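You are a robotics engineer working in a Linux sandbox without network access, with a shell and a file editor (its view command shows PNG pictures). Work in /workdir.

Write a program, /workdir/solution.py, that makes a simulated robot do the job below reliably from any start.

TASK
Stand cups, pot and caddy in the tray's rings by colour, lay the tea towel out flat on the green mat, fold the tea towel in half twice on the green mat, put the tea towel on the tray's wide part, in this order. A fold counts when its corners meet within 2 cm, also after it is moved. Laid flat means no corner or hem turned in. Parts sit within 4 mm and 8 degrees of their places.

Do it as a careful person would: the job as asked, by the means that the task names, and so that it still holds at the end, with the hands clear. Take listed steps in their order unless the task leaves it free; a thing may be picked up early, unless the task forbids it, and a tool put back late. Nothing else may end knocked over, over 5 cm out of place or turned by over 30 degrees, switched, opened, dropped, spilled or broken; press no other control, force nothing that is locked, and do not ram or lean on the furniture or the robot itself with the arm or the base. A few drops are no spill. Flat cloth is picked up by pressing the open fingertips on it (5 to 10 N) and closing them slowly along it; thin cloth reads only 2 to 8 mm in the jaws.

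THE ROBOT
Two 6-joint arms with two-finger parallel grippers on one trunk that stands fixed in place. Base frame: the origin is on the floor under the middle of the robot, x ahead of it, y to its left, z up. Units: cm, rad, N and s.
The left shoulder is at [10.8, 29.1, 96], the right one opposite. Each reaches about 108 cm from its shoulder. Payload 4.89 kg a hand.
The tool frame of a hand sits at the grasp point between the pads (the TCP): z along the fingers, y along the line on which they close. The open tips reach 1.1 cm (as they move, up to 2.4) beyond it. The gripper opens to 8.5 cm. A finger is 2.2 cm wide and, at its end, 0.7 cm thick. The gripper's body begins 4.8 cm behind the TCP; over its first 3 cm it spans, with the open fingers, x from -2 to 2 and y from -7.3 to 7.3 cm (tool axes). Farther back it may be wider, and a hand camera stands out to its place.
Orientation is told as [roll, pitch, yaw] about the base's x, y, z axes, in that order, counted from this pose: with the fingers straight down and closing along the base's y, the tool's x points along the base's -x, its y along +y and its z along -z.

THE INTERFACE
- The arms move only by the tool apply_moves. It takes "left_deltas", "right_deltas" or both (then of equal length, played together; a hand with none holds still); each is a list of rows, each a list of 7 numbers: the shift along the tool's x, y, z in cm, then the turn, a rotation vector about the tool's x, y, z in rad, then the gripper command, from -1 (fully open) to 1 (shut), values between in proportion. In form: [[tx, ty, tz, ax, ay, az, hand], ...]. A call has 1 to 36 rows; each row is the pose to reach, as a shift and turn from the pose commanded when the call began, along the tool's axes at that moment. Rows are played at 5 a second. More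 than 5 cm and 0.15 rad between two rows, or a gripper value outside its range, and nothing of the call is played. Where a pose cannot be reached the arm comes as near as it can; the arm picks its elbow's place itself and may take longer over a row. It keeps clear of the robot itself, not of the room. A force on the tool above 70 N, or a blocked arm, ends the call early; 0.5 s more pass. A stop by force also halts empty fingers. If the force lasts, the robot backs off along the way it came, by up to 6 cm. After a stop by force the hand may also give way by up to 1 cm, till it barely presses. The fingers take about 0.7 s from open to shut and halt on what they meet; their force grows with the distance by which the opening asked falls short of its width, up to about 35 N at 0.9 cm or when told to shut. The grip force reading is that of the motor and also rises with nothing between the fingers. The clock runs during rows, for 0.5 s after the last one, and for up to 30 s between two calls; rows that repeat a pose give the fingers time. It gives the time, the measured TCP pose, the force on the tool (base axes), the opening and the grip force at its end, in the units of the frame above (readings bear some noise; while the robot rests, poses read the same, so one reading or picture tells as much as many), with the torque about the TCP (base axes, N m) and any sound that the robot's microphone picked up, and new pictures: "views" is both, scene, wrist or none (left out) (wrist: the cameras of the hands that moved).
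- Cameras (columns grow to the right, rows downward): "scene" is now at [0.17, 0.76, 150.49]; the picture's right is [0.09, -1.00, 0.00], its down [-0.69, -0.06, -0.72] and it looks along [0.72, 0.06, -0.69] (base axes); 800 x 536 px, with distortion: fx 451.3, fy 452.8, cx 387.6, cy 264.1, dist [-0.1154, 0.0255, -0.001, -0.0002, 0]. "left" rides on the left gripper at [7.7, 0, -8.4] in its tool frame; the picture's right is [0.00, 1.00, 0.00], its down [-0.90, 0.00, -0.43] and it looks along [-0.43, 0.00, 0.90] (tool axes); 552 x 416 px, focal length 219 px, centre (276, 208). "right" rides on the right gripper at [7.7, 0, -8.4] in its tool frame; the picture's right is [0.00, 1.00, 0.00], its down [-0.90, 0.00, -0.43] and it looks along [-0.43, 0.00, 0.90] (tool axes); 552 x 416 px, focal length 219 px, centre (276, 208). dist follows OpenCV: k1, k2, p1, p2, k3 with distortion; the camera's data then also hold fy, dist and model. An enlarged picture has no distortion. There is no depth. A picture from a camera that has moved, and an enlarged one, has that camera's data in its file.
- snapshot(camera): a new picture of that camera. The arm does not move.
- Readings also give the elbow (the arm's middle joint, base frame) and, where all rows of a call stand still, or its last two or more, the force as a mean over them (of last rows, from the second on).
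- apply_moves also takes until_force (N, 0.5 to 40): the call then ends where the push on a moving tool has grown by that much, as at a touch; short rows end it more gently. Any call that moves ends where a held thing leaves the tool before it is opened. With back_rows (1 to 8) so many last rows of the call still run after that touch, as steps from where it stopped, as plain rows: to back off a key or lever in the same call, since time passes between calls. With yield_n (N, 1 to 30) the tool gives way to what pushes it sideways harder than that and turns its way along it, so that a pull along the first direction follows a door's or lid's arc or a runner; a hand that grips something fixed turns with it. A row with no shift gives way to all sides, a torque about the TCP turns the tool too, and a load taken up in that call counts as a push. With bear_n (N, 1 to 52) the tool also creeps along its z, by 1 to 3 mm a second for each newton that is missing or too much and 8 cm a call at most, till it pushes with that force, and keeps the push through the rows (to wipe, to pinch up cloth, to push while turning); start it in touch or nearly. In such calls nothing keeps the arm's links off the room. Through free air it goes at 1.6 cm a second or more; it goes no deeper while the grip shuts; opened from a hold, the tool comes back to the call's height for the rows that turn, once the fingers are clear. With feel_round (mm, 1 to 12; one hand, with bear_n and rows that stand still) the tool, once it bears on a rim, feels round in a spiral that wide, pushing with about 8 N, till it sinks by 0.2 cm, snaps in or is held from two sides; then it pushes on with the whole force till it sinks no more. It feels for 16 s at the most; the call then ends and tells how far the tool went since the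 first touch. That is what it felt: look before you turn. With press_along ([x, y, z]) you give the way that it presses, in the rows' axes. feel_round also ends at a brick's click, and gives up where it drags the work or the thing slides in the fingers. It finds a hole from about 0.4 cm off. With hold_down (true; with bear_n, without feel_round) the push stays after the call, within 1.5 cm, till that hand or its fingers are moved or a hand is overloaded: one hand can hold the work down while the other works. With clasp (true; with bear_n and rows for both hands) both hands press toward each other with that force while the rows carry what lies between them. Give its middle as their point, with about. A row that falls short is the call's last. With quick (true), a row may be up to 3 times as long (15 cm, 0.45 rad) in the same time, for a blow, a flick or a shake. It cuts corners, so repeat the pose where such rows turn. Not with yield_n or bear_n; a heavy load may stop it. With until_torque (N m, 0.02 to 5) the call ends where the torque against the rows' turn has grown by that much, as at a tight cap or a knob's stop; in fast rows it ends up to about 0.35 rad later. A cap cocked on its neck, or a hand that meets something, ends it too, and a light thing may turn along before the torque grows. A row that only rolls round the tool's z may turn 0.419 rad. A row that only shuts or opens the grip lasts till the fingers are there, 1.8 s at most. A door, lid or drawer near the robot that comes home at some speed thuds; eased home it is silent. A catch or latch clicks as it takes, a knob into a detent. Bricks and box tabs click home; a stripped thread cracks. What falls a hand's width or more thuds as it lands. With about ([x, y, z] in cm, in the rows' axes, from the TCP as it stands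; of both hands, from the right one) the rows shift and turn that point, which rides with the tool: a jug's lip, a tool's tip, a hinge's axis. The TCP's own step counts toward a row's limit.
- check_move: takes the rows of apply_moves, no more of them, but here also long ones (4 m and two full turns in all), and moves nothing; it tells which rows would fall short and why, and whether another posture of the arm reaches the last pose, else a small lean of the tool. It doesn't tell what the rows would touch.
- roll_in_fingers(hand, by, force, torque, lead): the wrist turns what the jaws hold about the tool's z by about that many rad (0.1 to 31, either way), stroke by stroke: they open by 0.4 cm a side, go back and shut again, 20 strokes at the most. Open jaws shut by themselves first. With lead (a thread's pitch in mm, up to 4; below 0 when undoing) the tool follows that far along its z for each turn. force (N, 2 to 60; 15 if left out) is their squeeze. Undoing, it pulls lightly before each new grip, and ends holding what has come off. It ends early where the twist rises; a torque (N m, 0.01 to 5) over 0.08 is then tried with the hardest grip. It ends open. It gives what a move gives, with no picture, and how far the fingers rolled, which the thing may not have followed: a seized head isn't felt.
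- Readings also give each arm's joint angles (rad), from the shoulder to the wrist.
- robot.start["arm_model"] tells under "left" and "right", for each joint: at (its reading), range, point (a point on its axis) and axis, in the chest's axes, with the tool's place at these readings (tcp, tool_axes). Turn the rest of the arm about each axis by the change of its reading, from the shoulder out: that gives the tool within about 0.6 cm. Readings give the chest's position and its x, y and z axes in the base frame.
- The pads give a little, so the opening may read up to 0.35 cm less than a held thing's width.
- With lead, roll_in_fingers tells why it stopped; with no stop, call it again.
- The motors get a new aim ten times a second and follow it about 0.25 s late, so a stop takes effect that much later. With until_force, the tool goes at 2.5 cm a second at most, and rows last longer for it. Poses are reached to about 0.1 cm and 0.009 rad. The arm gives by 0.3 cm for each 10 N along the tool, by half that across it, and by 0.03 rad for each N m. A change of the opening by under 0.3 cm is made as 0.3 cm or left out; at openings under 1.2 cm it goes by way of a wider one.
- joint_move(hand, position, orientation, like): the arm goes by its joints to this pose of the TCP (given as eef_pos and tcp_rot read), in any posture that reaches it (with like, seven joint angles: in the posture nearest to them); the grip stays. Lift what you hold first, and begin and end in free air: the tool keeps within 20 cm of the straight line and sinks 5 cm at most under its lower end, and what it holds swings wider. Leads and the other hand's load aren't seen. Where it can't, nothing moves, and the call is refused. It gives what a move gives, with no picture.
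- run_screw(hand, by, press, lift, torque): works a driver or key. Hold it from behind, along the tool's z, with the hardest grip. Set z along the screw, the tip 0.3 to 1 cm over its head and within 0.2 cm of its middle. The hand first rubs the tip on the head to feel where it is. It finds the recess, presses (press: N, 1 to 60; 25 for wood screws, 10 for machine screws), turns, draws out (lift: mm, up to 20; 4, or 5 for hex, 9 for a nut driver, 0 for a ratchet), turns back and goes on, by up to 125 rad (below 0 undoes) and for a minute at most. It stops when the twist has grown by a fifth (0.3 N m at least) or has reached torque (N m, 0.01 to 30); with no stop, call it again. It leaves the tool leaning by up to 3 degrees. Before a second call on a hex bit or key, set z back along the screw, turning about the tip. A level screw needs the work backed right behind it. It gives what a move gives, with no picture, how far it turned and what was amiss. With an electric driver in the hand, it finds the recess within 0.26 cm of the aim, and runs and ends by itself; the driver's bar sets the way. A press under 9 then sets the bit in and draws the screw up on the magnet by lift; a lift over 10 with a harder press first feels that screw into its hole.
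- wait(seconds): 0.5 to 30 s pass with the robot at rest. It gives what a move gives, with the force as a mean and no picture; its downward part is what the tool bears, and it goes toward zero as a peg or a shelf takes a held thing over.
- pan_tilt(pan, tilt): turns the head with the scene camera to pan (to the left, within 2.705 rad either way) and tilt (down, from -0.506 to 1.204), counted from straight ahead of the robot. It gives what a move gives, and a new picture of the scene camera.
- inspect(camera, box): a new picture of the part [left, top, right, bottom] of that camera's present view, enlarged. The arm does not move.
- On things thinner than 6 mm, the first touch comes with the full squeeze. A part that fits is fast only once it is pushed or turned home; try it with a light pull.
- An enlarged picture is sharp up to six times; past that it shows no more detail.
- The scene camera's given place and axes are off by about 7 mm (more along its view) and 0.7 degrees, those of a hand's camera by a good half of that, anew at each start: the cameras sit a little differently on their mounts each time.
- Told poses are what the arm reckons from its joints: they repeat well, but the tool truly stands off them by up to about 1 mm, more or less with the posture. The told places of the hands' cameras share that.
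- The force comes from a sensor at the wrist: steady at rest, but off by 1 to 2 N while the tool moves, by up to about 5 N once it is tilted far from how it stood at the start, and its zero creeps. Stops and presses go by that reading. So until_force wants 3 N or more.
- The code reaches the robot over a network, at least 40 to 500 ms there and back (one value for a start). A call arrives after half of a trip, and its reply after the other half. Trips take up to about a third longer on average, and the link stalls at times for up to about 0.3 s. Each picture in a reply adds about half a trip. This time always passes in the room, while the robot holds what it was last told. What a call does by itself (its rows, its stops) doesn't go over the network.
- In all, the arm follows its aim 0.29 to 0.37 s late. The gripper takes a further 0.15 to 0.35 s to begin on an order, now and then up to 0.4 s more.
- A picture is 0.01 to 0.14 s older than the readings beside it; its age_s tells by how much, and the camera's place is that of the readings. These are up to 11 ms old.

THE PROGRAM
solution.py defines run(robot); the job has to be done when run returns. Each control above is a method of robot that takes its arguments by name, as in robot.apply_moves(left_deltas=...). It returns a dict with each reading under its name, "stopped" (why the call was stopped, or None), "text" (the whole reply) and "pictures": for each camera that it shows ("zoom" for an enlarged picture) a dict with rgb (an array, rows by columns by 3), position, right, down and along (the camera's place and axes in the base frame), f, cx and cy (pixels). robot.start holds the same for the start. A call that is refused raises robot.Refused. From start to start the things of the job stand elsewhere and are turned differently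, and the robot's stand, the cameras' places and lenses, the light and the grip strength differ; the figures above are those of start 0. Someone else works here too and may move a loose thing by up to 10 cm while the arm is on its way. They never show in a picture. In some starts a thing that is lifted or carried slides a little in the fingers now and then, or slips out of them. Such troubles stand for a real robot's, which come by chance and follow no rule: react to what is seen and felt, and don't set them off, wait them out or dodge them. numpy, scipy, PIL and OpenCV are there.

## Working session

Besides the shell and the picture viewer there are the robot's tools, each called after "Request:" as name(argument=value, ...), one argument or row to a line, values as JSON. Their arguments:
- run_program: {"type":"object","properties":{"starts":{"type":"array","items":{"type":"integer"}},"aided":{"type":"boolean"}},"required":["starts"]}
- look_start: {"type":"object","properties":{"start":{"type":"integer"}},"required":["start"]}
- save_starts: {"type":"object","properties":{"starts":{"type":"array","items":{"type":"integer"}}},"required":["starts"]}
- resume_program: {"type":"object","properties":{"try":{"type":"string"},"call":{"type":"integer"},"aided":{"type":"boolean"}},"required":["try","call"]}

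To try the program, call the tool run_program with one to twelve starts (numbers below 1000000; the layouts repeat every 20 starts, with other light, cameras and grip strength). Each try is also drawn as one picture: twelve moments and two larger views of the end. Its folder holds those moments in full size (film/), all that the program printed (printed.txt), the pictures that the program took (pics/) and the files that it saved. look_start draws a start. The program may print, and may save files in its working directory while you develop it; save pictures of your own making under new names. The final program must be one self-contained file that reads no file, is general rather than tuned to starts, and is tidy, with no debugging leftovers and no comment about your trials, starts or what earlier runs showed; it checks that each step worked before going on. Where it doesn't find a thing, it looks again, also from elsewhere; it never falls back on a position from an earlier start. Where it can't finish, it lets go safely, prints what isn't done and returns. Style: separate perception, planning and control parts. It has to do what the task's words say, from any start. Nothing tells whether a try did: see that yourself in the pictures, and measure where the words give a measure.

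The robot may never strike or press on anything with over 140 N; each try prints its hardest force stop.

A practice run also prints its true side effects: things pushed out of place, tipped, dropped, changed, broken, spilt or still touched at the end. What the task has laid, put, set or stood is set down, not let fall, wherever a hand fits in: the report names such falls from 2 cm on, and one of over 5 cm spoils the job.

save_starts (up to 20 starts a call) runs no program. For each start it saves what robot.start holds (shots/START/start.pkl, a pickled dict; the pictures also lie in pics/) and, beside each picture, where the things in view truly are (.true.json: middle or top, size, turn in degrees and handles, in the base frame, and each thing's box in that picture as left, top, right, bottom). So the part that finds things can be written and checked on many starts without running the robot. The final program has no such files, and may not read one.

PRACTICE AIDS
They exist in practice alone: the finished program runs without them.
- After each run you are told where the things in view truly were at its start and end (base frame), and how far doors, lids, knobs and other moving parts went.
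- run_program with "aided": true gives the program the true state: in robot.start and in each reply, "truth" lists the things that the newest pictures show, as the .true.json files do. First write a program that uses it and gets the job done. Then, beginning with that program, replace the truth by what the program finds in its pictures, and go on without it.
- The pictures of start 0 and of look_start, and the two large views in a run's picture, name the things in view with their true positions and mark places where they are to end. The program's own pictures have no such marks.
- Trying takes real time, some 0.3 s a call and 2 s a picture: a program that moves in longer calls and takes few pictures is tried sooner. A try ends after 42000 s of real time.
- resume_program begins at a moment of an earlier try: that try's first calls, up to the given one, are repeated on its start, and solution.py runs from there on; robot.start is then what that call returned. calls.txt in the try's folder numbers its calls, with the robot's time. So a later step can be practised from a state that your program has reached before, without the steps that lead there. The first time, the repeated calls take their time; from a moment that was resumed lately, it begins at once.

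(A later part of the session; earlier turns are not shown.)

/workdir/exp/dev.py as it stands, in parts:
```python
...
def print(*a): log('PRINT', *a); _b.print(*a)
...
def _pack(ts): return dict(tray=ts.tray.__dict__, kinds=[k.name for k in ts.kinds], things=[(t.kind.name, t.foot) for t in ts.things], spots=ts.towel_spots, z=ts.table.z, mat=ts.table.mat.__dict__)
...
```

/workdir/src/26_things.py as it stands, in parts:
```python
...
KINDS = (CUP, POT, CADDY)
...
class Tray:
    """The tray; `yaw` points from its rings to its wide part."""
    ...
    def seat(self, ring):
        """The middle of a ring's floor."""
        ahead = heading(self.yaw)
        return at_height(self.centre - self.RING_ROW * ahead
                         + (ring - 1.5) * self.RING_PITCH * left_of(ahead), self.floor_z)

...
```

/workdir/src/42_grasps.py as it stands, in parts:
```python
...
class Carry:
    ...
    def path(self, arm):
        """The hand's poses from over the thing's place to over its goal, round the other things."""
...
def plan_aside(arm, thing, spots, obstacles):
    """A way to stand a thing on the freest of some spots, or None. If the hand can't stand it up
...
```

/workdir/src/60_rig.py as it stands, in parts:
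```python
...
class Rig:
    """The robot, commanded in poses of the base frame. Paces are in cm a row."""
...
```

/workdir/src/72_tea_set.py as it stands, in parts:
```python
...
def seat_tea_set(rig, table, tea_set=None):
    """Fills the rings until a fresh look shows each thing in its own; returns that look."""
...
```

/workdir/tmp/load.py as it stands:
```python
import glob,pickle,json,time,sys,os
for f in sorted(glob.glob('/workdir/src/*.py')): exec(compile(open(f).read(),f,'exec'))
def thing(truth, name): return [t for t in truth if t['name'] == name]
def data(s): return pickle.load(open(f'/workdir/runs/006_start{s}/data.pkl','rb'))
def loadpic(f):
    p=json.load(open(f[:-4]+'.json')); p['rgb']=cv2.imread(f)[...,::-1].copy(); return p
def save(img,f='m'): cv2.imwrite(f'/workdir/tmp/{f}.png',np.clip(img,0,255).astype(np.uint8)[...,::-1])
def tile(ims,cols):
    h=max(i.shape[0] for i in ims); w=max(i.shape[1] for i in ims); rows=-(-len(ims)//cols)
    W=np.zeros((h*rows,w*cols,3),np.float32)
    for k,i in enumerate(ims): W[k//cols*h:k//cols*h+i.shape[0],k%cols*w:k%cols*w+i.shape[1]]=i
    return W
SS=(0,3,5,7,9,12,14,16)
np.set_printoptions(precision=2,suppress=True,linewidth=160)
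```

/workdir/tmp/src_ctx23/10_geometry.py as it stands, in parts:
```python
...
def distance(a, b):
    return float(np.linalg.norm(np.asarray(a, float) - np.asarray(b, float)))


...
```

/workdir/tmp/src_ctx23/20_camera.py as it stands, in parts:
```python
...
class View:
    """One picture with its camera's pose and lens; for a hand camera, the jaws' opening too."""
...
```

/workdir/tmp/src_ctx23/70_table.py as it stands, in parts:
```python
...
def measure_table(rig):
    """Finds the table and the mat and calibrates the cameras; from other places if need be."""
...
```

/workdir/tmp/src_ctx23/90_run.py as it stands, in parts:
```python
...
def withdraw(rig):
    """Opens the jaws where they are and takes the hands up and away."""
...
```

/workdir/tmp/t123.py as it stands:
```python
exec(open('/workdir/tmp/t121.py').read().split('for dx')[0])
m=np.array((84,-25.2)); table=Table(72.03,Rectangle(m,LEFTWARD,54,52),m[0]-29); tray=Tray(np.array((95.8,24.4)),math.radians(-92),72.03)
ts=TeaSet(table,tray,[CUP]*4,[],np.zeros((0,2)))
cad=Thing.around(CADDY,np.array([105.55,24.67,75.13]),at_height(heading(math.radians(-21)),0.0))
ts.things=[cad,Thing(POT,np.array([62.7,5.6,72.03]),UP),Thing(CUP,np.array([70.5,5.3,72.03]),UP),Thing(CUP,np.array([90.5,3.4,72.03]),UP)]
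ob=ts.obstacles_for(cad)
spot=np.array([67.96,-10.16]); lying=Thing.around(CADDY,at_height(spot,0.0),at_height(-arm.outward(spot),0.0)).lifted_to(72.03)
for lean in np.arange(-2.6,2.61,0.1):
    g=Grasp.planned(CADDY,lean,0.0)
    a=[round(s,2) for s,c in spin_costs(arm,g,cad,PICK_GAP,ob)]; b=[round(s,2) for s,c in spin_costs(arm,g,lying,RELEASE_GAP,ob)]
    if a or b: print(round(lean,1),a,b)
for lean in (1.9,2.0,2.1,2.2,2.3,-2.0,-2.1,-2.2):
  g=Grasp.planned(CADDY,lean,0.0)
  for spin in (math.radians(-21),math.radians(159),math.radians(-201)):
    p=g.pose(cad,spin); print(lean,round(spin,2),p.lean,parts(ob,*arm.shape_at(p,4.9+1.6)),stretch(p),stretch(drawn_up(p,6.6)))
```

```bash
cd /workdir; cat tmp/o1.txt; cat > tmp/t125.py <<'E'
exec(open('/workdir/tmp/t123.py').read().split('spot=np')[0])
spots=np.array([table.near_x, table.left_y]) + list(itertools.product((10, 18, 26), (-6, -12)))
cur=cad
for k in range(4):
    c=plan_aside(arm,cur,spots,ob); print(c and (c.goal.middle,c.goal.axis,round(c.grasp.lean,1),c.pick_spin,c.goal_spin,c.cost,[ (p.position,round(p.yaw,2),p.lean) for p in c.path(arm)]))
    if not c or c.goal.tilt<0.1: break
    cur=c.goal
E
python3 tmp/t125.py
cat > exp/v2.py <<'E'
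# tea set only; dumps the views of every survey (with extra surveys at the end)
_D = []
_vts = view_tray_side
def view_tray_side(rig, table, variant):
    v = _vts(rig, table, variant); _D.append(dict(variant=variant, views=[dict(x.__dict__) for x in v], truth=TRUTH.get('all'), z=table.z, mat=table.mat.__dict__)); return v
_sts = survey_tea_set
def survey_tea_set(*a):
    r = _sts(*a); _D[-1]['ts'] = _pack(r); _pickle.dump(_D, open('surveys.pkl', 'wb')); return r
def run(robot):
    rig = Rig(robot); CAP[0] = 1500
    table = measure_table(rig); ts = seat_tea_set(rig, table)
    for k in range(3): survey_tea_set(rig, table, k, ts)
    print('Done.'); withdraw(rig)
E
./build.sh dev exp/v2.py; grep -n "class View" -A25 src/20_camera.py
```

```text
4 cup [109.75  19.75  74.83] az 84 ['X'] 8
Counter({('up',): 60, (0.0, 'up'): 9, ('X',): 1})
(array([ 68.  , -10.2 ,  74.48]), array([-0.09,  1.  ,  0.  ]), np.float64(2.0), np.float64(-0.20943951023931956), np.float64(1.6563214912139295), np.float64(1.4668409366279986), [(array([104.86,  24.8 ,  82.49]), np.float64(-0.4), array([ 0.46, -0.02])), (array([101.15,  22.29,  82.49]), np.float64(-0.22), array([0.41, 0.02])), (array([ 68.06, -10.89,  82.5 ]), np.float64(1.66), array([-0.04,  0.43]))])
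(array([ 68.  , -10.2 ,  74.88]), array([0., 0., 1.]), np.float64(0.8), np.float64(1.6563214912139295), np.float64(1.2566370614359172), np.float64(1.7698644832218664), [(array([67.9 , -8.99, 82.33]), np.float64(1.66), array([ 0.07, -0.77])), (array([67.9 , -8.99, 82.33]), np.float64(1.66), array([ 0.07, -0.77])), (array([ 67.8 , -10.81,  83.29]), np.float64(1.26), array([0.25, 0.76]))])
3262 solution.py
10:class View:
11-    """One picture with its camera's pose and lens; for a hand camera, the jaws' opening too."""
12-
13-    def __init__(self, picture, mount=np.zeros(6), white=np.ones(3), opening=None):
14-        told_axes = np.array([picture["right"], picture["down"], picture["along"]], float).T
15-        self.axes = told_axes @ turn(mount[3:])
16-        self.position = np.array(picture["position"], float) + told_axes @ mount[:3]
17-        self.focal = np.array([picture["f"], picture.get("fy", picture["f"])], float)
18-        self.centre = np.array([picture["cx"], picture["cy"]], float) - 0.5
19-        self.distortion = np.array(picture.get("dist", np.zeros(5)), float)
20-        self.raw, self.white, self.opening = picture["rgb"], white, opening
21-
22-    @functools.cached_property
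23-    def rgb(self):
24-        """The picture without the camera's colour cast."""
25-        return np.float32(self.raw / self.white)
26-
27-    def project(self, points):
28-        """Pixels of the points, and whether each is in the picture and clear of the hand."""
29-        local = (np.asarray(points, float) - self.position) @ self.axes
30-        flat = local[..., :2] / np.maximum(local[..., 2:], 1e-3)
31-        x, y = flat[..., 0], flat[..., 1]
32-        seen = (local[..., 2] > 0) & (x * x + y * y < 2.5)
33-        if self.opening is not None:
34-            seen &= ~self.behind_hand(x, y)
35-        if self.distortion.any():
```

Request:
run_program(
  starts=[14,74,154,237,100,104,105,106,109,112,115,113],
  aided=true,
)

```text
start 14: the program ran to its end; ended at 1071 s after 388 calls; force stops 0; side effects: none; picture: runs/055_start14/film.png
truly, at the start (base frame, cm): tea tray middle [97.4, 33.9, 73.0], turned -172.0 degrees; small tea cup middle [70.0, 8.6, 74.6], turned -100.0 degrees; small tea cup middle [100.8, 8.0, 74.6], turned -52.0 degrees; sugar pot middle [60.7, 8.7, 74.8], turned -104.0 degrees; tea caddy middle [83.4, 12.1, 74.8], turned -80.0 degrees; tea towel middle [64.4, 33.1, 74.2], its own corners [[65.9, 44.4, 72.1], [59.7, 38.7, 72.1], [69.9, 19.7, 72.2], [67.9, 27.8, 73.5]], 20% lying open; green mat top [84.0, -20.2, 72.0], turned -90.0 degrees; tray's wide part top [93.7, 33.4, 72.6], turned -172.0 degrees
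truly, at the end (base frame, cm): tea tray middle [97.6, 34.0, 73.0], turned -173.0 degrees; small tea cup middle [107.3, 38.8, 75.2], turned -88.0 degrees; small tea cup middle [106.1, 45.5, 75.2], turned -58.0 degrees; sugar pot middle [107.9, 31.9, 75.4], turned -97.0 degrees; tea caddy middle [108.7, 25.3, 75.4], turned -81.0 degrees; tea towel middle [64.4, 33.1, 74.2], its own corners [[65.9, 44.4, 72.1], [59.7, 38.7, 72.1], [69.9, 19.7, 72.2], [67.9, 27.8, 73.5]], 20% lying open; green mat top [84.0, -20.2, 72.0], turned -90.0 degrees; tray's wide part top [93.8, 33.6, 72.6], turned -173.0 degrees; microfibre cloth middle [65.1, 77.9, 74.3], its own corners [[47.4, 93.7, 74.3], [49.5, 61.4, 74.3], [81.8, 62.8, 74.4], [79.7, 95.0, 74.3]], 100% lying open; folded yellow t-shirt middle [68.8, -66.4, 75.1], turned 1.0 degrees; folded yellow t-shirt middle [68.5, -66.6, 73.0], turned -1.0 degrees
Done.

start 74: the program ran to its end; ended at 259 s after 101 calls; force stops 0; side effects: none; picture: runs/055_start74/film.png
truly, at the start (base frame, cm): tea tray middle [97.4, 33.9, 73.0], turned -172.0 degrees; small tea cup middle [70.0, 8.6, 74.6], turned -100.0 degrees; small tea cup middle [100.8, 8.0, 74.6], turned -52.0 degrees; sugar pot middle [60.7, 8.7, 74.8], turned -104.0 degrees; tea caddy middle [83.4, 12.1, 74.8], turned -80.0 degrees; tea towel middle [64.4, 33.1, 74.2], its own corners [[65.9, 44.4, 72.1], [59.7, 38.7, 72.1], [69.9, 19.7, 72.2], [67.9, 27.8, 73.5]], 20% lying open; green mat top [84.0, -20.2, 72.0], turned -90.0 degrees; tray's wide part top [93.7, 33.4, 72.6], turned -172.0 degrees
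truly, at the end (base frame, cm): tea tray middle [97.4, 33.9, 73.0], turned -172.0 degrees; small tea cup middle [106.7, 38.7, 75.2], turned -100.0 degrees; small tea cup middle [106.0, 45.5, 75.2], turned -52.0 degrees; sugar pot middle [107.8, 32.0, 75.4], turned -104.0 degrees; tea caddy middle [108.7, 25.2, 75.4], turned -80.0 degrees; tea towel middle [64.4, 33.1, 74.2], its own corners [[65.9, 44.4, 72.1], [59.7, 38.7, 72.1], [69.9, 19.7, 72.2], [67.9, 27.8, 73.5]], 20% lying open; green mat top [84.0, -20.2, 72.0], turned -90.0 degrees; tray's wide part top [93.7, 33.4, 72.6], turned -172.0 degrees; microfibre cloth middle [65.1, 77.9, 74.3], its own corners [[47.4, 93.7, 74.3], [49.5, 61.4, 74.3], [81.8, 62.8, 74.4], [79.7, 95.0, 74.3]], 100% lying open; folded yellow t-shirt middle [68.8, -66.4, 75.1], turned 1.0 degrees; folded yellow t-shirt middle [68.5, -66.6, 73.0], turned -1.0 degrees
Done.

start 154: the program ran to its end; ended at 269 s after 101 calls; force stops 0; side effects: none; picture: runs/055_start154/film.png
truly, at the start (base frame, cm): tea tray middle [97.4, 33.9, 73.0], turned -172.0 degrees; small tea cup middle [70.0, 8.6, 74.6], turned -100.0 degrees; small tea cup middle [100.8, 8.0, 74.6], turned -52.0 degrees; sugar pot middle [60.7, 8.7, 74.8], turned -104.0 degrees; tea caddy middle [83.4, 12.1, 74.8], turned -80.0 degrees; tea towel middle [64.4, 33.1, 74.2], its own corners [[65.9, 44.4, 72.1], [59.7, 38.7, 72.1], [69.9, 19.7, 72.2], [67.9, 27.8, 73.5]], 20% lying open; green mat top [84.0, -20.2, 72.0], turned -90.0 degrees; tray's wide part top [93.7, 33.4, 72.6], turned -172.0 degrees
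truly, at the end (base frame, cm): tea tray middle [97.4, 33.9, 73.0], turned -172.0 degrees; small tea cup middle [106.9, 38.8, 75.2], turned -100.0 degrees; small tea cup middle [106.0, 45.5, 75.2], turned -52.0 degrees; sugar pot middle [107.7, 32.0, 75.4], turned -103.0 degrees; tea caddy middle [108.9, 25.1, 75.4], turned -80.0 degrees; tea towel middle [64.4, 33.1, 74.2], its own corners [[65.9, 44.4, 72.1], [59.7, 38.7, 72.1], [69.9, 19.7, 72.2], [67.9, 27.8, 73.5]], 20% lying open; green mat top [84.0, -20.2, 72.0], turned -90.0 degrees; tray's wide part top [93.7, 33.4, 72.6], turned -172.0 degrees; microfibre cloth middle [65.1, 77.9, 74.3], its own corners [[47.4, 93.7, 74.3], [49.5, 61.4, 74.3], [81.8, 62.8, 74.4], [79.7, 95.0, 74.3]], 100% lying open; folded yellow t-shirt middle [68.8, -66.4, 75.1], turned 1.0 degrees; folded yellow t-shirt middle [68.5, -66.6, 73.0], turned -1.0 degrees
Done.

start 237: the program ran to its end; ended at 227 s after 101 calls; force stops 0; side effects: none; picture: runs/055_start237/film.png
truly, at the start (base frame, cm): tea tray middle [95.8, 24.4, 73.0], turned -92.0 degrees; small tea cup middle [70.5, 5.3, 74.6], turned -90.0 degrees; small tea cup middle [90.5, 3.4, 74.6], turned -65.0 degrees; sugar pot middle [62.7, 5.6, 74.8], turned -92.0 degrees; tea caddy middle [81.2, 3.5, 74.8], turned 44.0 degrees; tea towel middle [63.9, 26.6, 74.1], its own corners [[61.7, 40.2, 72.1], [57.3, 31.6, 72.1], [70.2, 13.3, 72.2], [72.6, 16.9, 72.1]], 24% lying open; green mat top [84.0, -25.2, 72.0], turned -90.0 degrees; tray's wide part top [95.7, 20.7, 72.6], turned -92.0 degrees
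truly, at the end (base frame, cm): tea tray middle [95.8, 24.4, 73.0], turned -92.0 degrees; small tea cup middle [92.7, 34.6, 75.2], turned -90.0 degrees; small tea cup middle [85.9, 34.8, 75.2], turned -66.0 degrees; sugar pot middle [99.6, 34.4, 75.4], turned -95.0 degrees; tea caddy middle [106.4, 34.1, 75.4], turned 36.0 degrees; tea towel middle [63.9, 26.6, 74.1], its own corners [[61.7, 40.2, 72.1], [57.3, 31.6, 72.1], [70.2, 13.3, 72.2], [72.6, 16.9, 72.1]], 24% lying open; green mat top [84.0, -25.2, 72.0], turned -90.0 degrees; tray's wide part top [95.7, 20.7, 72.6], turned -92.0 degrees; microfibre cloth middle [65.1, 72.9, 74.3], its own corners [[47.4, 88.7, 74.3], [49.5, 56.4, 74.3], [81.8, 57.8, 74.4], [79.7, 90.0, 74.3]], 100% lying open; folded yellow t-shirt middle [68.8, -71.4, 75.1], turned 1.0 degrees; folded yellow t-shirt middle [68.5, -71.6, 73.0], turned -1.0 degrees
Done.

start 100: the program ran to its end; ended at 244 s after 101 calls; force stops 0; side effects: none; picture: runs/055_start100/film.png
truly, at the start (base frame, cm): tea tray middle [95.0, 37.6, 73.0], turned -90.0 degrees; small tea cup middle [75.8, 15.7, 74.6], turned 102.0 degrees; small tea cup middle [94.4, 15.8, 74.6], turned -115.0 degrees; sugar pot middle [66.0, 18.6, 74.8], turned -113.0 degrees; tea caddy middle [85.2, 15.7, 74.8], turned 167.0 degrees; tea towel middle [72.8, 36.7, 73.8], its own corners [[71.5, 49.4, 72.2], [67.0, 41.7, 72.1], [78.2, 22.4, 72.1], [68.9, 30.4, 74.0]], 19% lying open; green mat top [89.0, -15.2, 72.0], turned -90.0 degrees; tray's wide part top [95.0, 33.8, 72.6], turned -90.0 degrees
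truly, at the end (base frame, cm): tea tray middle [95.0, 37.6, 73.0], turned -90.0 degrees; small tea cup middle [91.7, 47.7, 75.2], turned 102.0 degrees; small tea cup middle [84.9, 47.7, 75.2], turned -115.0 degrees; sugar pot middle [98.5, 47.7, 75.4], turned -116.0 degrees; tea caddy middle [105.4, 47.5, 75.4], turned 168.0 degrees; tea towel middle [72.8, 36.7, 73.8], its own corners [[71.5, 49.4, 72.2], [67.0, 41.7, 72.1], [78.2, 22.4, 72.1], [68.9, 30.4, 74.0]], 19% lying open; green mat top [89.0, -15.2, 72.0], turned -90.0 degrees; tray's wide part top [95.0, 33.8, 72.6], turned -90.0 degrees; folded yellow t-shirt middle [73.8, -61.4, 75.1], turned 1.0 degrees; folded yellow t-shirt middle [73.5, -61.6, 73.0], turned -1.0 degrees; microfibre cloth middle [70.1, 82.9, 74.3], its own corners [[52.4, 98.7, 74.3], [54.5, 66.4, 74.3], [86.8, 67.8, 74.4], [84.7, 100.0, 74.3]], 100% lying open
Done.

start 104: the program ran to its end; ended at 234 s after 101 calls; force stops 0; side effects: none; picture: runs/055_start104/film.png
truly, at the start (base frame, cm): tea tray middle [97.4, 35.9, 73.0], turned 99.0 degrees; small tea cup middle [72.5, 15.6, 74.6], turned -98.0 degrees; small tea cup middle [93.8, 13.4, 74.6], turned -34.0 degrees; sugar pot middle [64.0, 17.7, 74.8], turned -11.0 degrees; tea caddy middle [82.2, 13.4, 74.8], turned -108.0 degrees; tea towel middle [71.1, 36.2, 73.9], its own corners [[69.7, 48.0, 72.1], [64.6, 40.0, 72.1], [78.0, 22.4, 72.1], [80.3, 28.3, 72.1]], 22% lying open; green mat top [89.0, -15.2, 72.0], turned -90.0 degrees; tray's wide part top [96.8, 39.6, 72.6], turned 99.0 degrees
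truly, at the end (base frame, cm): tea tray middle [97.4, 35.9, 73.0], turned 99.0 degrees; small tea cup middle [102.4, 26.4, 75.2], turned -98.0 degrees; small tea cup middle [109.3, 27.6, 75.2], turned -11.0 degrees; sugar pot middle [95.7, 25.4, 75.4], turned -10.0 degrees; tea caddy middle [89.1, 24.3, 75.4], turned -108.0 degrees; tea towel middle [71.1, 36.2, 73.9], its own corners [[69.7, 48.0, 72.1], [64.6, 40.0, 72.1], [78.0, 22.4, 72.1], [80.3, 28.3, 72.1]], 22% lying open; green mat top [89.0, -15.2, 72.0], turned -90.0 degrees; tray's wide part top [96.8, 39.6, 72.6], turned 99.0 degrees; folded yellow t-shirt middle [73.8, -61.4, 75.1], turned 1.0 degrees; folded yellow t-shirt middle [73.5, -61.6, 73.0], turned -1.0 degrees; microfibre cloth middle [70.1, 82.9, 74.3], its own corners [[52.4, 98.7, 74.3], [54.5, 66.4, 74.3], [86.8, 67.8, 74.4], [84.7, 100.0, 74.3]], 100% lying open
Done.

start 105: the program ran to its end; ended at 254 s after 101 calls; force stops 0; side effects: none; picture: runs/055_start105/film.png
truly, at the start (base frame, cm): tea tray middle [93.1, 31.4, 73.0], turned 7.0 degrees; small tea cup middle [68.8, 10.7, 74.6], turned -85.0 degrees; small tea cup middle [93.3, 9.1, 74.6], turned 125.0 degrees; sugar pot middle [60.5, 11.1, 74.8], turned -106.0 degrees; tea caddy middle [81.0, 10.6, 74.8], turned -25.0 degrees; tea towel middle [65.9, 31.1, 74.0], its own corners [[63.3, 43.2, 72.3], [59.9, 34.6, 72.1], [74.6, 19.4, 72.1], [74.7, 24.1, 72.1]], 20% lying open; green mat top [84.0, -20.2, 72.0], turned -90.0 degrees; tray's wide part top [96.8, 31.8, 72.6], turned 7.0 degrees; microfibre cloth middle [65.1, 77.9, 74.3], its own corners [[47.4, 93.7, 74.3], [49.5, 61.4, 74.3], [81.8, 62.8, 74.4], [79.7, 95.0, 74.3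]], 100% lying open; teapot lid middle [92.9, 70.3, 86.9], turned 110.0 degrees
truly, at the end (base frame, cm): tea tray middle [93.1, 31.4, 73.0], turned 7.0 degrees; small tea cup middle [84.4, 19.9, 75.2], turned -80.0 degrees; small tea cup middle [83.4, 26.8, 75.2], turned 126.0 degrees; sugar pot middle [82.7, 33.6, 75.4], turned -106.0 degrees; tea caddy middle [81.9, 40.3, 75.4], turned -25.0 degrees; tea towel middle [65.9, 31.1, 74.0], its own corners [[63.3, 43.2, 72.3], [59.9, 34.6, 72.1], [74.6, 19.4, 72.1], [74.7, 24.1, 72.1]], 20% lying open; green mat top [84.0, -20.2, 72.0], turned -90.0 degrees; tray's wide part top [96.8, 31.8, 72.6], turned 7.0 degrees; microfibre cloth middle [65.1, 77.9, 74.3], its own corners [[47.4, 93.7, 74.3], [49.5, 61.4, 74.3], [81.8, 62.8, 74.4], [79.7, 95.0, 74.3]], 100% lying open; folded yellow t-shirt middle [68.8, -66.4, 75.1], turned 1.0 degrees; folded yellow t-shirt middle [68.5, -66.6, 73.0], turned -1.0 degrees
Done.

start 106: the program ran to its end; ended at 254 s after 101 calls; force stops 0; side effects: none; picture: runs/055_start106/film.png
truly, at the start (base frame, cm): tea tray middle [92.4, 31.1, 73.0], turned 1.0 degrees; small tea cup middle [70.0, 8.7, 74.6], turned -1.0 degrees; small tea cup middle [93.9, 9.4, 74.6], turned 107.0 degrees; sugar pot middle [60.5, 14.8, 74.8], turned -98.0 degrees; tea caddy middle [82.8, 8.3, 74.8], turned 103.0 degrees; tea towel middle [63.6, 31.8, 74.1], its own corners [[62.6, 43.2, 72.1], [58.3, 35.9, 72.1], [71.6, 18.7, 72.1], [59.8, 24.8, 74.5]], 20% lying open; green mat top [84.0, -20.2, 72.0], turned -90.0 degrees; tray's wide part top [96.1, 31.2, 72.6], turned 1.0 degrees; teapot lid middle [92.9, 70.3, 86.9], turned 110.0 degrees
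truly, at the end (base frame, cm): tea tray middle [92.4, 31.1, 73.0], turned 1.0 degrees; small tea cup middle [82.4, 20.7, 75.2], turned -1.0 degrees; small tea cup middle [82.3, 27.5, 75.2], turned 108.0 degrees; sugar pot middle [82.1, 34.3, 75.4], turned -98.0 degrees; tea caddy middle [82.2, 41.2, 75.4], turned 102.0 degrees; tea towel middle [63.6, 31.8, 74.1], its own corners [[62.6, 43.2, 72.1], [58.3, 35.9, 72.1], [71.6, 18.7, 72.1], [59.8, 24.8, 74.5]], 20% lying open; green mat top [84.0, -20.2, 72.0], turned -90.0 degrees; tray's wide part top [96.1, 31.2, 72.6], turned 1.0 degrees; microfibre cloth middle [65.1, 77.9, 74.3], its own corners [[47.4, 93.7, 74.3], [49.5, 61.4, 74.3], [81.8, 62.8, 74.4], [79.7, 95.0, 74.3]], 100% lying open; folded yellow t-shirt middle [68.8, -66.4, 75.1], turned 1.0 degrees; folded yellow t-shirt middle [68.5, -66.6, 73.0], turned -1.0 degrees
Done.

start 109: the program ran to its end; ended at 227 s after 101 calls; force stops 0; side effects: none; picture: runs/055_start109/film.png
truly, at the start (base frame, cm): tea tray middle [94.0, 41.1, 73.0], turned 3.0 degrees; small tea cup middle [68.6, 22.0, 74.6], turned -72.0 degrees; small tea cup middle [93.5, 18.1, 74.6], turned -96.0 degrees; sugar pot middle [60.3, 10.0, 74.8], turned -10.0 degrees; tea caddy middle [83.6, 20.4, 74.8], turned -89.0 degrees; tea towel middle [69.6, 41.0, 73.9], its own corners [[70.2, 53.2, 72.3], [64.8, 45.5, 72.1], [73.7, 26.6, 72.1], [63.7, 36.0, 72.8]], 18% lying open; green mat top [84.0, -10.2, 72.0], turned -90.0 degrees; tray's wide part top [97.7, 41.3, 72.6], turned 3.0 degrees
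truly, at the end (base frame, cm): tea tray middle [94.0, 41.1, 73.0], turned 3.0 degrees; small tea cup middle [84.3, 30.2, 75.2], turned -72.0 degrees; small tea cup middle [84.0, 37.2, 75.2], turned -95.0 degrees; sugar pot middle [83.6, 43.9, 75.4], turned -10.0 degrees; tea caddy middle [83.4, 50.6, 75.4], turned -89.0 degrees; tea towel middle [69.6, 41.0, 73.9], its own corners [[70.2, 53.2, 72.3], [64.8, 45.5, 72.1], [73.7, 26.6, 72.1], [63.7, 36.0, 72.8]], 18% lying open; green mat top [84.0, -10.2, 72.0], turned -90.0 degrees; tray's wide part top [97.7, 41.3, 72.6], turned 3.0 degrees; folded yellow t-shirt middle [68.8, -56.4, 75.1], turned 1.0 degrees; folded yellow t-shirt middle [68.5, -56.6, 73.0], turned -1.0 degrees; microfibre cloth middle [65.1, 87.9, 74.3], its own corners [[47.4, 103.7, 74.3], [49.5, 71.4, 74.3], [81.8, 72.8, 74.4], [79.7, 105.0, 74.3]], 100% lying open
Done.

start 112: the program ran to its end; ended at 425 s after 147 calls; force stops 0; side effects: none; picture: runs/055_start112/film.png
truly, at the start (base frame, cm): tea tray middle [92.1, 35.1, 73.0], turned -174.0 degrees; small tea cup middle [71.8, 16.8, 74.6], turned -85.0 degrees; small tea cup middle [93.1, 14.6, 74.6], turned 79.0 degrees; sugar pot middle [61.6, 15.9, 74.8], turned -38.0 degrees; tea caddy middle [79.7, 14.8, 74.8], turned -91.0 degrees; tea towel middle [64.2, 35.3, 74.0], its own corners [[63.6, 48.1, 72.2], [58.5, 40.0, 72.1], [68.4, 21.0, 72.1], [63.8, 31.2, 76.1]], 19% lying open; green mat top [84.0, -15.2, 72.0], turned -90.0 degrees; tray's wide part top [88.4, 34.7, 72.6], turned -174.0 degrees
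truly, at the end (base frame, cm): tea tray middle [92.1, 35.1, 73.0], turned -174.0 degrees; small tea cup middle [101.0, 46.5, 75.2], turned -85.0 degrees; small tea cup middle [101.9, 39.6, 75.2], turned 83.0 degrees; sugar pot middle [102.5, 32.8, 75.4], turned -38.0 degrees; tea caddy middle [103.2, 26.0, 75.4], turned -90.0 degrees; tea towel middle [64.2, 35.3, 74.0], its own corners [[63.6, 48.1, 72.2], [58.5, 40.0, 72.1], [68.4, 21.0, 72.1], [63.8, 31.2, 76.1]], 19% lying open; green mat top [84.0, -15.2, 72.0], turned -90.0 degrees; tray's wide part top [88.4, 34.7, 72.6], turned -174.0 degrees; folded yellow t-shirt middle [68.8, -61.4, 75.1], turned 1.0 degrees; folded yellow t-shirt middle [68.5, -61.6, 73.0], turned -1.0 degrees; microfibre cloth middle [65.1, 82.9, 74.3], its own corners [[47.4, 98.7, 74.3], [49.5, 66.4, 74.3], [81.8, 67.8, 74.4], [79.7, 100.0, 74.3]], 100% lying open
Looking again: stopped in row 6 (left hand): the held thing left the tool; the commanded pose is now the measured one.
Done.

start 115: the program ran to its end; ended at 258 s after 101 calls; force stops 0; side effects: none; picture: runs/055_start115/film.png
truly, at the start (base frame, cm): tea tray middle [91.6, 26.4, 73.0], turned 3.0 degrees; small tea cup middle [70.6, 5.5, 74.6], turned -68.0 degrees; small tea cup middle [89.1, 4.9, 74.6], turned -69.0 degrees; sugar pot middle [60.0, 4.1, 74.8], turned -88.0 degrees; tea caddy middle [81.2, 6.3, 74.8], turned -90.0 degrees; tea towel middle [66.7, 28.5, 74.0], its own corners [[68.6, 39.7, 72.1], [62.7, 33.1, 72.1], [71.3, 13.9, 72.1], [61.3, 25.7, 74.1]], 20% lying open; green mat top [84.0, -25.2, 72.0], turned -90.0 degrees; tray's wide part top [95.4, 26.6, 72.6], turned 3.0 degrees
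truly, at the end (base frame, cm): tea tray middle [91.6, 26.4, 73.0], turned 3.0 degrees; small tea cup middle [81.9, 15.7, 75.2], turned -68.0 degrees; small tea cup middle [81.7, 22.6, 75.2], turned -78.0 degrees; sugar pot middle [81.3, 29.3, 75.4], turned -88.0 degrees; tea caddy middle [81.1, 36.1, 75.4], turned -90.0 degrees; tea towel middle [66.7, 28.5, 74.0], its own corners [[68.6, 39.7, 72.1], [62.7, 33.1, 72.1], [71.3, 13.9, 72.1], [61.3, 25.7, 74.1]], 20% lying open; green mat top [84.0, -25.2, 72.0], turned -90.0 degrees; tray's wide part top [95.4, 26.6, 72.6], turned 3.0 degrees; microfibre cloth middle [65.1, 72.9, 74.3], its own corners [[47.4, 88.7, 74.3], [49.5, 56.4, 74.3], [81.8, 57.8, 74.4], [79.7, 90.0, 74.3]], 100% lying open; folded yellow t-shirt middle [68.8, -71.4, 75.1], turned 1.0 degrees; folded yellow t-shirt middle [68.5, -71.6, 73.0], turned -1.0 degrees
Done.

start 113: the program ran to its end; ended at 334 s after 121 calls; force stops 0; side effects: none; picture: runs/055_start113/film.png
truly, at the start (base frame, cm): tea tray middle [92.2, 35.3, 73.0], turned -3.0 degrees; small tea cup middle [68.4, 17.4, 74.6], turned -155.0 degrees; small tea cup middle [87.7, 14.7, 74.6], turned -93.0 degrees; sugar pot middle [58.3, 22.1, 74.8], turned -144.0 degrees; tea caddy middle [77.4, 15.3, 74.8], turned -88.0 degrees; tea towel middle [67.8, 36.7, 73.8], its own corners [[66.5, 49.4, 72.2], [62.0, 41.7, 72.1], [73.2, 22.4, 72.1], [63.9, 30.4, 74.0]], 19% lying open; green mat top [84.0, -15.2, 72.0], turned -90.0 degrees; tray's wide part top [95.9, 35.1, 72.6], turned -3.0 degrees
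truly, at the end (base frame, cm): tea tray middle [92.2, 35.3, 73.0], turned -3.0 degrees; small tea cup middle [81.8, 32.4, 75.2], turned -155.0 degrees; small tea cup middle [81.5, 25.6, 75.2], turned -93.0 degrees; sugar pot middle [82.3, 39.2, 75.4], turned -144.0 degrees; tea caddy middle [82.6, 46.1, 75.4], turned -88.0 degrees; tea towel middle [67.8, 36.7, 73.8], its own corners [[66.5, 49.4, 72.2], [62.0, 41.7, 72.1], [73.2, 22.4, 72.1], [63.9, 30.4, 74.0]], 19% lying open; green mat top [84.0, -15.2, 72.0], turned -90.0 degrees; tray's wide part top [95.9, 35.1, 72.6], turned -3.0 degrees; folded yellow t-shirt middle [68.8, -61.4, 75.1], turned 1.0 degrees; folded yellow t-shirt middle [68.5, -61.6, 73.0], turned -1.0 degrees; microfibre cloth middle [65.1, 82.9, 74.3], its own corners [[47.4, 98.7, 74.3], [49.5, 66.4, 74.3], [81.7, 67.8, 74.4], [79.7, 100.1, 74.3]], 100% lying open
Done.
```

```bash
cd /workdir
cat > tmp/t126.py <<'E'
exec(open('/workdir/tmp/load.py').read())
K={k.name:k for k in KINDS}; NM={'cup':'small tea cup','pot':'sugar pot','caddy':'tea caddy'}
def mk(d):
    v=View.__new__(View); v.__dict__.update(d); return v
def surveys():
    for f in sorted(glob.glob('/workdir/runs/055_*/surveys.pkl')):
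        for i,d in enumerate(pickle.load(open(f,'rb'))):
            if 'ts' in d: yield f.split('/')[3][9:],i,d
if __name__=='__main__':
  for s,i,d in surveys():
    tray=Tray(**d['ts']['tray']); o=[]
    for n,foot in d['ts']['things']:
        r=min(range(4),key=lambda r:distance(tray.seat(r)[:2],foot[:2])); ds=distance(tray.seat(r)[:2],foot[:2])
        if ds<1.5:
            t=min([x for x in d['truth'] if x['name']==NM[n]] or [dict(centre=[0,0,0])],key=lambda x:distance(x['centre'][:2],foot[:2]))
            o.append(f"{n}{r} {ds:.2f} e{distance(t['centre'][:2],foot[:2]):.2f}")
    if o: print(s,i,'v',d['variant']%3,' | '.join(o))
E
python3 tmp/t126.py
```

```text
100 1 v 1 cup0 0.05 e0.17 | cup1 0.14 e0.26 | pot2 0.13 e0.23 | caddy3 0.10 e0.39
100 2 v 0 cup0 0.05 e0.18 | cup1 0.13 e0.25 | pot2 0.08 e0.18 | caddy3 0.33 e0.49
100 3 v 1 cup0 0.04 e0.17 | cup1 0.14 e0.25 | pot2 0.13 e0.23 | caddy3 0.16 e0.40
100 4 v 2 cup0 0.06 e0.18 | cup1 0.14 e0.26 | pot2 0.12 e0.22 | caddy3 0.19 e0.31
104 1 v 1 cup1 0.11 e0.32 | cup0 0.36 e0.38 | pot2 0.05 e0.23 | caddy3 0.10 e0.19
104 2 v 0 cup1 0.13 e0.37 | cup0 0.43 e0.48 | pot2 0.07 e0.26 | caddy3 0.07 e0.18
104 3 v 1 cup1 0.14 e0.34 | cup0 0.37 e0.39 | pot2 0.05 e0.25 | caddy3 0.12 e0.22
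104 4 v 2 cup1 0.15 e0.35 | cup0 0.37 e0.39 | pot2 0.06 e0.27 | caddy3 0.09 e0.18
105 1 v 1 cup0 0.06 e0.20 | cup1 0.13 e0.15 | pot2 0.09 e0.12 | caddy3 0.05 e0.16
105 2 v 0 cup1 0.12 e0.17 | cup0 0.07 e0.20 | pot2 0.09 e0.12 | caddy3 0.06 e0.19
105 3 v 1 cup1 0.13 e0.17 | cup0 0.06 e0.21 | pot2 0.10 e0.13 | caddy3 0.06 e0.18
105 4 v 2 cup1 0.12 e0.17 | cup0 0.06 e0.21 | pot2 0.11 e0.14 | caddy3 0.05 e0.17
106 1 v 1 cup1 0.08 e0.14 | cup0 0.09 e0.05 | pot2 0.03 e0.09 | caddy3 0.07 e0.11
106 2 v 0 cup0 0.11 e0.07 | cup1 0.09 e0.13 | pot2 0.05 e0.11 | caddy3 0.07 e0.11
106 3 v 1 cup0 0.10 e0.04 | cup1 0.05 e0.12 | pot2 0.02 e0.10 | caddy3 0.07 e0.11
106 4 v 2 cup1 0.07 e0.13 | cup0 0.12 e0.06 | pot2 0.05 e0.11 | caddy3 0.10 e0.08
109 1 v 1 cup0 0.25 e0.22 | cup1 0.26 e0.23 | pot2 0.15 e0.18 | caddy3 0.22 e0.03
109 2 v 0 cup1 0.30 e0.27 | cup0 0.29 e0.25 | pot2 0.20 e0.22 | caddy3 0.24 e0.06
109 3 v 1 cup0 0.28 e0.24 | cup1 0.28 e0.25 | pot2 0.16 e0.19 | caddy3 0.24 e0.07
109 4 v 2 cup1 0.27 e0.24 | cup0 0.30 e0.27 | pot2 0.18 e0.20 | caddy3 0.24 e0.05
112 1 v 1 pot2 0.05 e0.18 | caddy3 0.27 e0.22
112 2 v 2 pot2 0.04 e0.13 | caddy3 0.12 e0.30
112 3 v 0 cup0 0.27 e0.27 | cup1 0.28 e0.25 | pot2 0.02 e0.15 | caddy3 0.36 e0.29
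112 4 v 0 cup0 0.27 e0.26 | cup1 0.28 e0.25 | pot2 0.01 e0.15 | caddy3 0.31 e0.26
112 5 v 1 cup1 0.03 e0.10 | cup0 0.29 e0.28 | pot2 0.02 e0.15 | caddy3 0.25 e0.20
112 6 v 2 cup1 0.25 e0.21 | cup0 0.28 e0.21 | pot2 0.01 e0.14 | caddy3 0.15 e0.34
113 1 v 1 cup0 0.30 e0.20 | cup1 0.24 e0.25 | pot2 0.31 e0.24 | caddy3 0.15 e0.24
113 2 v 0 cup1 0.30 e0.31 | cup0 0.36 e0.27 | pot2 0.33 e0.26 | caddy3 0.12 e0.21
113 3 v 1 cup0 0.31 e0.21 | cup1 0.24 e0.25 | pot2 0.24 e0.17 | caddy3 0.14 e0.23
113 4 v 2 cup0 0.38 e0.28 | cup1 0.28 e0.29 | pot2 0.33 e0.26 | caddy3 0.09 e0.19
115 1 v 1 cup0 0.11 e0.09 | cup1 0.07 e0.09 | pot2 0.04 e0.06 | caddy3 0.10 e0.20
115 2 v 0 cup0 0.10 e0.08 | cup1 0.06 e0.09 | pot2 0.05 e0.07 | caddy3 0.12 e0.23
115 3 v 1 cup1 0.07 e0.09 | cup0 0.11 e0.08 | pot2 0.05 e0.07 | caddy3 0.11 e0.22
115 4 v 2 cup1 0.08 e0.08 | cup0 0.10 e0.08 | pot2 0.02 e0.04 | caddy3 0.11 e0.22
14 1 v 1 cup1 0.52 e0.51 | cup0 0.14 e0.15 | pot2 0.12 e0.26 | caddy3 0.20 e0.39
14 2 v 2 cup0 0.12 e0.19 | pot2 0.12 e0.25 | caddy3 0.13 e0.33
14 3 v 0 cup0 0.42 e0.46 | caddy3 0.15 e0.41
14 4 v 1 cup0 0.12 e0.20 | caddy3 0.17 e0.39
14 5 v 2 cup0 0.31 e0.39 | caddy3 0.25 e0.44
14 6 v 0 cup0 0.36 e0.43 | caddy3 0.15 e0.39
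14 7 v 1 cup0 0.11 e0.21 | caddy3 0.02 e0.26
14 8 v 2 cup0 0.24 e0.20 | caddy3 0.14 e0.27
14 9 v 0 cup0 0.51 e0.44 | caddy3 0.15 e0.36
14 10 v 1 caddy3 0.15 e0.27
14 11 v 2 cup0 0.06 e0.22 | cup1 0.25 e0.18 | pot2 0.04 e0.20 | caddy3 0.15 e0.37
14 12 v 0 cup0 0.41 e0.56 | cup1 0.21 e0.17 | pot2 0.06 e0.17 | caddy3 0.13 e0.32
14 13 v 1 cup1 0.65 e0.48 | cup0 0.19 e0.20 | pot2 0.06 e0.18 | caddy3 0.18 e0.37
14 14 v 2 cup1 0.24 e0.17 | cup0 0.43 e0.52 | pot2 0.40 e0.54 | caddy3 0.21 e0.44
154 1 v 1 cup1 0.39 e0.40 | cup0 0.19 e0.30 | pot2 0.12 e0.23 | caddy3 0.18 e0.23
154 2 v 0 cup0 0.19 e0.28 | cup1 0.20 e0.25 | pot2 0.18 e0.22 | caddy3 0.21 e0.32
154 3 v 1 cup1 0.34 e0.36 | cup0 0.19 e0.29 | pot2 0.12 e0.25 | caddy3 0.20 e0.25
154 4 v 2 cup1 0.15 e0.25 | cup0 0.47 e0.67 | pot2 0.03 e0.21 | caddy3 0.21 e0.31
237 1 v 1 cup0 0.14 e0.17 | cup1 0.12 e0.15 | pot2 0.16 e0.09 | caddy3 0.25 e0.20
237 2 v 0 cup0 0.13 e0.17 | cup1 0.09 e0.13 | pot2 0.16 e0.09 | caddy3 0.38 e0.33
237 3 v 1 cup0 0.13 e0.17 | cup1 0.10 e0.14 | pot2 0.19 e0.10 | caddy3 0.32 e0.27
237 4 v 2 cup0 0.12 e0.15 | cup1 0.18 e0.19 | pot2 0.15 e0.07 | caddy3 0.17 e0.06
74 1 v 1 cup1 0.33 e0.43 | cup0 0.17 e0.18 | pot2 0.15 e0.16 | caddy3 0.16 e0.25
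74 2 v 0 cup0 0.20 e0.17 | cup1 0.38 e0.48 | pot2 0.16 e0.17 | caddy3 0.16 e0.25
74 3 v 1 cup1 0.37 e0.48 | cup0 0.16 e0.17 | pot2 0.16 e0.16 | caddy3 0.22 e0.31
74 4 v 2 cup0 0.20 e0.18 | cup1 0.20 e0.31 | pot2 0.16 e0.17 | caddy3 0.24 e0.33
```

```bash
cd /workdir; grep -E "survey|PRINT" runs/042_start61/log.txt | cut -c1-520 | tail -4; grep -h "survey_tea_set" runs/04[2-9]_*/log.txt runs/05*/log.txt | tr '|' '\n' | grep -E "tilt ([5-9]|1[0-9]|2[0-9])( |$)" | cut -c1-130 | head -30
```

```text
   > survey_tea_set cup [93.22 15.08 74.64] tilt 0 az 0 sc 0.80 err [ 0.02 -0.02  0.04] tilt 0 | cup [78.43 25.21 75.24] tilt 0 az 0 sc 0.58 err [ 0.13  0.11 -0.46] tilt 19 | pot [52.89 20.68 74.89] tilt 0 az 0 sc 0.53 err [-0.11 -0.02  0.09] tilt 0 | caddy [80.09 15.86 74.89] tilt 0 az 0 sc 0.91 err [-0.11 -0.04  0.09] tilt 0
PRINT Looking again: dev: DROP caddy.
   > survey_tea_set cup [78.88 32.16 75.24] tilt 0 az 0 sc 0.86 err [-0.02  0.06  0.04] tilt 0 | cup [78.78 25.31 75.24] tilt 0 az 0 sc 0.64 err [ 0.48  0.21 -0.46] tilt 19 | pot [79.11 38.97 75.49] tilt 0 az 0 sc 0.81 err [0.01 0.07 0.09] tilt 0 | caddy [78.88 45.72 75.49] tilt 0 az 0 sc 0.77 err [-0.12 -0.08  0.09] tilt 0
PRINT Done.
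 cup [78.43 25.21 75.24] tilt 0 az 0 sc 0.58 err [ 0.13  0.11 -0.46] tilt 19 
 cup [78.78 25.31 75.24] tilt 0 az 0 sc 0.64 err [ 0.48  0.21 -0.46] tilt 19 
 cup [85.3  20.59 75.24] tilt 0 az 0 sc 0.60 err [ 0.1   0.49 -0.36] tilt 13 
   > survey_tea_set cup [85.45 20.56 75.24] tilt 0 az 0 sc 0.67 err [ 0.25  0.46 -0.36] tilt 13 
 cup [85.53 20.67 75.24] tilt 0 az 0 sc 0.68 err [ 0.33  0.57 -0.36] tilt 13 
 cup [85.32 20.44 75.41] tilt 8 az 44 sc 0.78 err [ 0.12  0.34 -0.19] tilt 13 
 cup [85.26 20.57 75.47] tilt 8 az 74 sc 0.82 err [-0.04  0.27 -0.03] tilt 10 
 caddy [104.49  46.88  76.02] tilt 161 az -132 sc 0.75 err [ 0.09 -0.12 -0.08] tilt 20
 caddy [104.35  46.85  76.06] tilt 18 az 47 sc 0.77 err [-0.05 -0.15 -0.04] tilt 20
```

```bash
cd /workdir; grep -l "cup \[85.3  20.59\|cup \[85.32 20.44\|cup \[85.53 20.67" runs/0[45]*/log.txt; for f in $(grep -l "cup \[85.3  20.59\|cup \[85.32 20.44" runs/0[45]*/log.txt); do grep -E "survey|PRINT|plan_carry|refine_tray" $f | cut -c1-330 | head -24; done
```

```text
runs/042_start78/log.txt
   > refine_tray (array([95.24, 30.83]), np.float64(0.87), 'err [-0.16  0.23] -0.1')
   > survey_tea_set cup [71.84 12.7  74.64] tilt 0 az 0 sc 0.81 err [-0.16  0.1   0.04] tilt 0 | cup [87.22 10.81 74.64] tilt 0 az 0 sc 0.76 err [-0.18  0.21  0.04] tilt 0 | pot [61.19  9.73 74.89] tilt 0 az 0 sc 0.60 err [-0.01 -0.07  0.09] tilt 0 | caddy [79.09 11.34 74.89] tilt 0 az 0 sc 0.84 err [-0.11  0.14  0.09] tilt 0
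   > plan_carry ('cup', array([71.84, 12.7 , 74.64]), array([85.25, 20.47, 75.24]), 0.0, array([0.89, 0.  , 0.  , 0.  ]))
   > plan_carry ('cup', array([87.22, 10.81, 74.64]), array([85.25, 20.47, 75.24]), 0.0, array([0.89, 0.  , 0.  , 0.  ]))
PRINT Looking again: dev: DROP cup.
   > refine_tray (array([95.28, 30.83]), np.float64(0.7), 'err [-0.12  0.23] -0.0')
   > survey_tea_set cup [87.22 10.82 74.64] tilt 0 az 0 sc 0.76 err [-0.18  0.22  0.04] tilt 0 | cup [85.3  20.59 75.24] tilt 0 az 0 sc 0.60 err [ 0.1   0.49 -0.36] tilt 13 | pot [61.08  9.84 74.89] tilt 0 az 0 sc 0.56 err [-0.12  0.04  0.09] tilt 0 | caddy [79.07 11.2  74.89] tilt 0 az 0 sc 0.89 err [-0.13  0.    0.09] tilt 0
   > plan_carry ('cup', array([87.22, 10.82, 74.64]), array([85.18, 27.26, 75.24]), 0.0, array([ 0.98,  0.  , -0.94, -1.1 ]))
PRINT Looking again: dev: DROP cup.
   > refine_tray (array([95.24, 30.84]), np.float64(0.73), 'err [-0.16  0.24] -0.1')
   > survey_tea_set cup [85.45 20.56 75.24] tilt 0 az 0 sc 0.67 err [ 0.25  0.46 -0.36] tilt 13 | caddy [79.02 11.29 74.89] tilt 0 az 0 sc 0.88 err [-0.18  0.09  0.09] tilt 0 | cup [83.38 27.24 75.94] tilt 52 az -180 sc 0.85 err [-0.22  0.14  0.04] tilt 51 | pot [61.14  9.85 74.89] tilt 0 az 0 sc 0.57 err [-0.06  0.05  0.09] til
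   > plan_carry ('cup', array([83.38, 27.24, 75.94]), array([85.14, 27.28, 75.24]), 0.0, array([ 2.07, -0.6 , -0.47, -1.41]))
   > refine_tray (array([95.42, 30.71]), np.float64(0.9), 'err [0.02 0.11] -0.2')
   > refine_tray (array([95.4 , 30.68]), np.float64(0.93), 'err [-0.    0.08] -0.2')
   > plan_carry ('pot', array([61.14,  9.85, 74.89]), array([85.19, 33.94, 75.49]), 0.0, array([ 0.98,  0.  , -1.1 , -1.1 ]))
PRINT Looking again: dev: DROP pot.
   > refine_tray (array([95.29, 30.84]), np.float64(0.82), 'err [-0.21  0.24] -0.2')
   > survey_tea_set cup [85.27 27.39 75.24] tilt 0 az 0 sc 0.79 err [-0.23  0.19  0.04] tilt 0 | cup [85.53 20.67 75.24] tilt 0 az 0 sc 0.68 err [ 0.33  0.57 -0.36] tilt 13 | caddy [79.09 11.32 74.89] tilt 0 az 0 sc 0.89 err [-0.11  0.12  0.09] tilt 0
PRINT Looking again: no pot was found within reach.
   > refine_tray (array([95.26, 30.85]), np.float64(0.81), 'err [-0.24  0.25] -0.1')
   > survey_tea_set cup [85.25 27.39 75.24] tilt 0 az 0 sc 0.78 err [-0.25  0.19  0.04] tilt 0 | cup [85.32 20.44 75.41] tilt 8 az 44 sc 0.78 err [ 0.12  0.34 -0.19] tilt 13 | caddy [79.08 11.27 74.89] tilt 0 az 0 sc 0.89 err [-0.12  0.07  0.09] tilt 0
   > plan_carry ('cup', array([85.32, 20.44, 75.41]), array([85.26, 20.49, 75.24]), 0.0, array([1.03, 0.1 , 1.07, 1.1 ]))
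   > refine_tray (array([95.28, 30.75]), np.float64(0.92), 'err [-0.12  0.15] 0.8')
   > refine_tray (array([95.28, 30.78]), np.float64(0.92), 'err [-0.12  0.18] 0.7')
```

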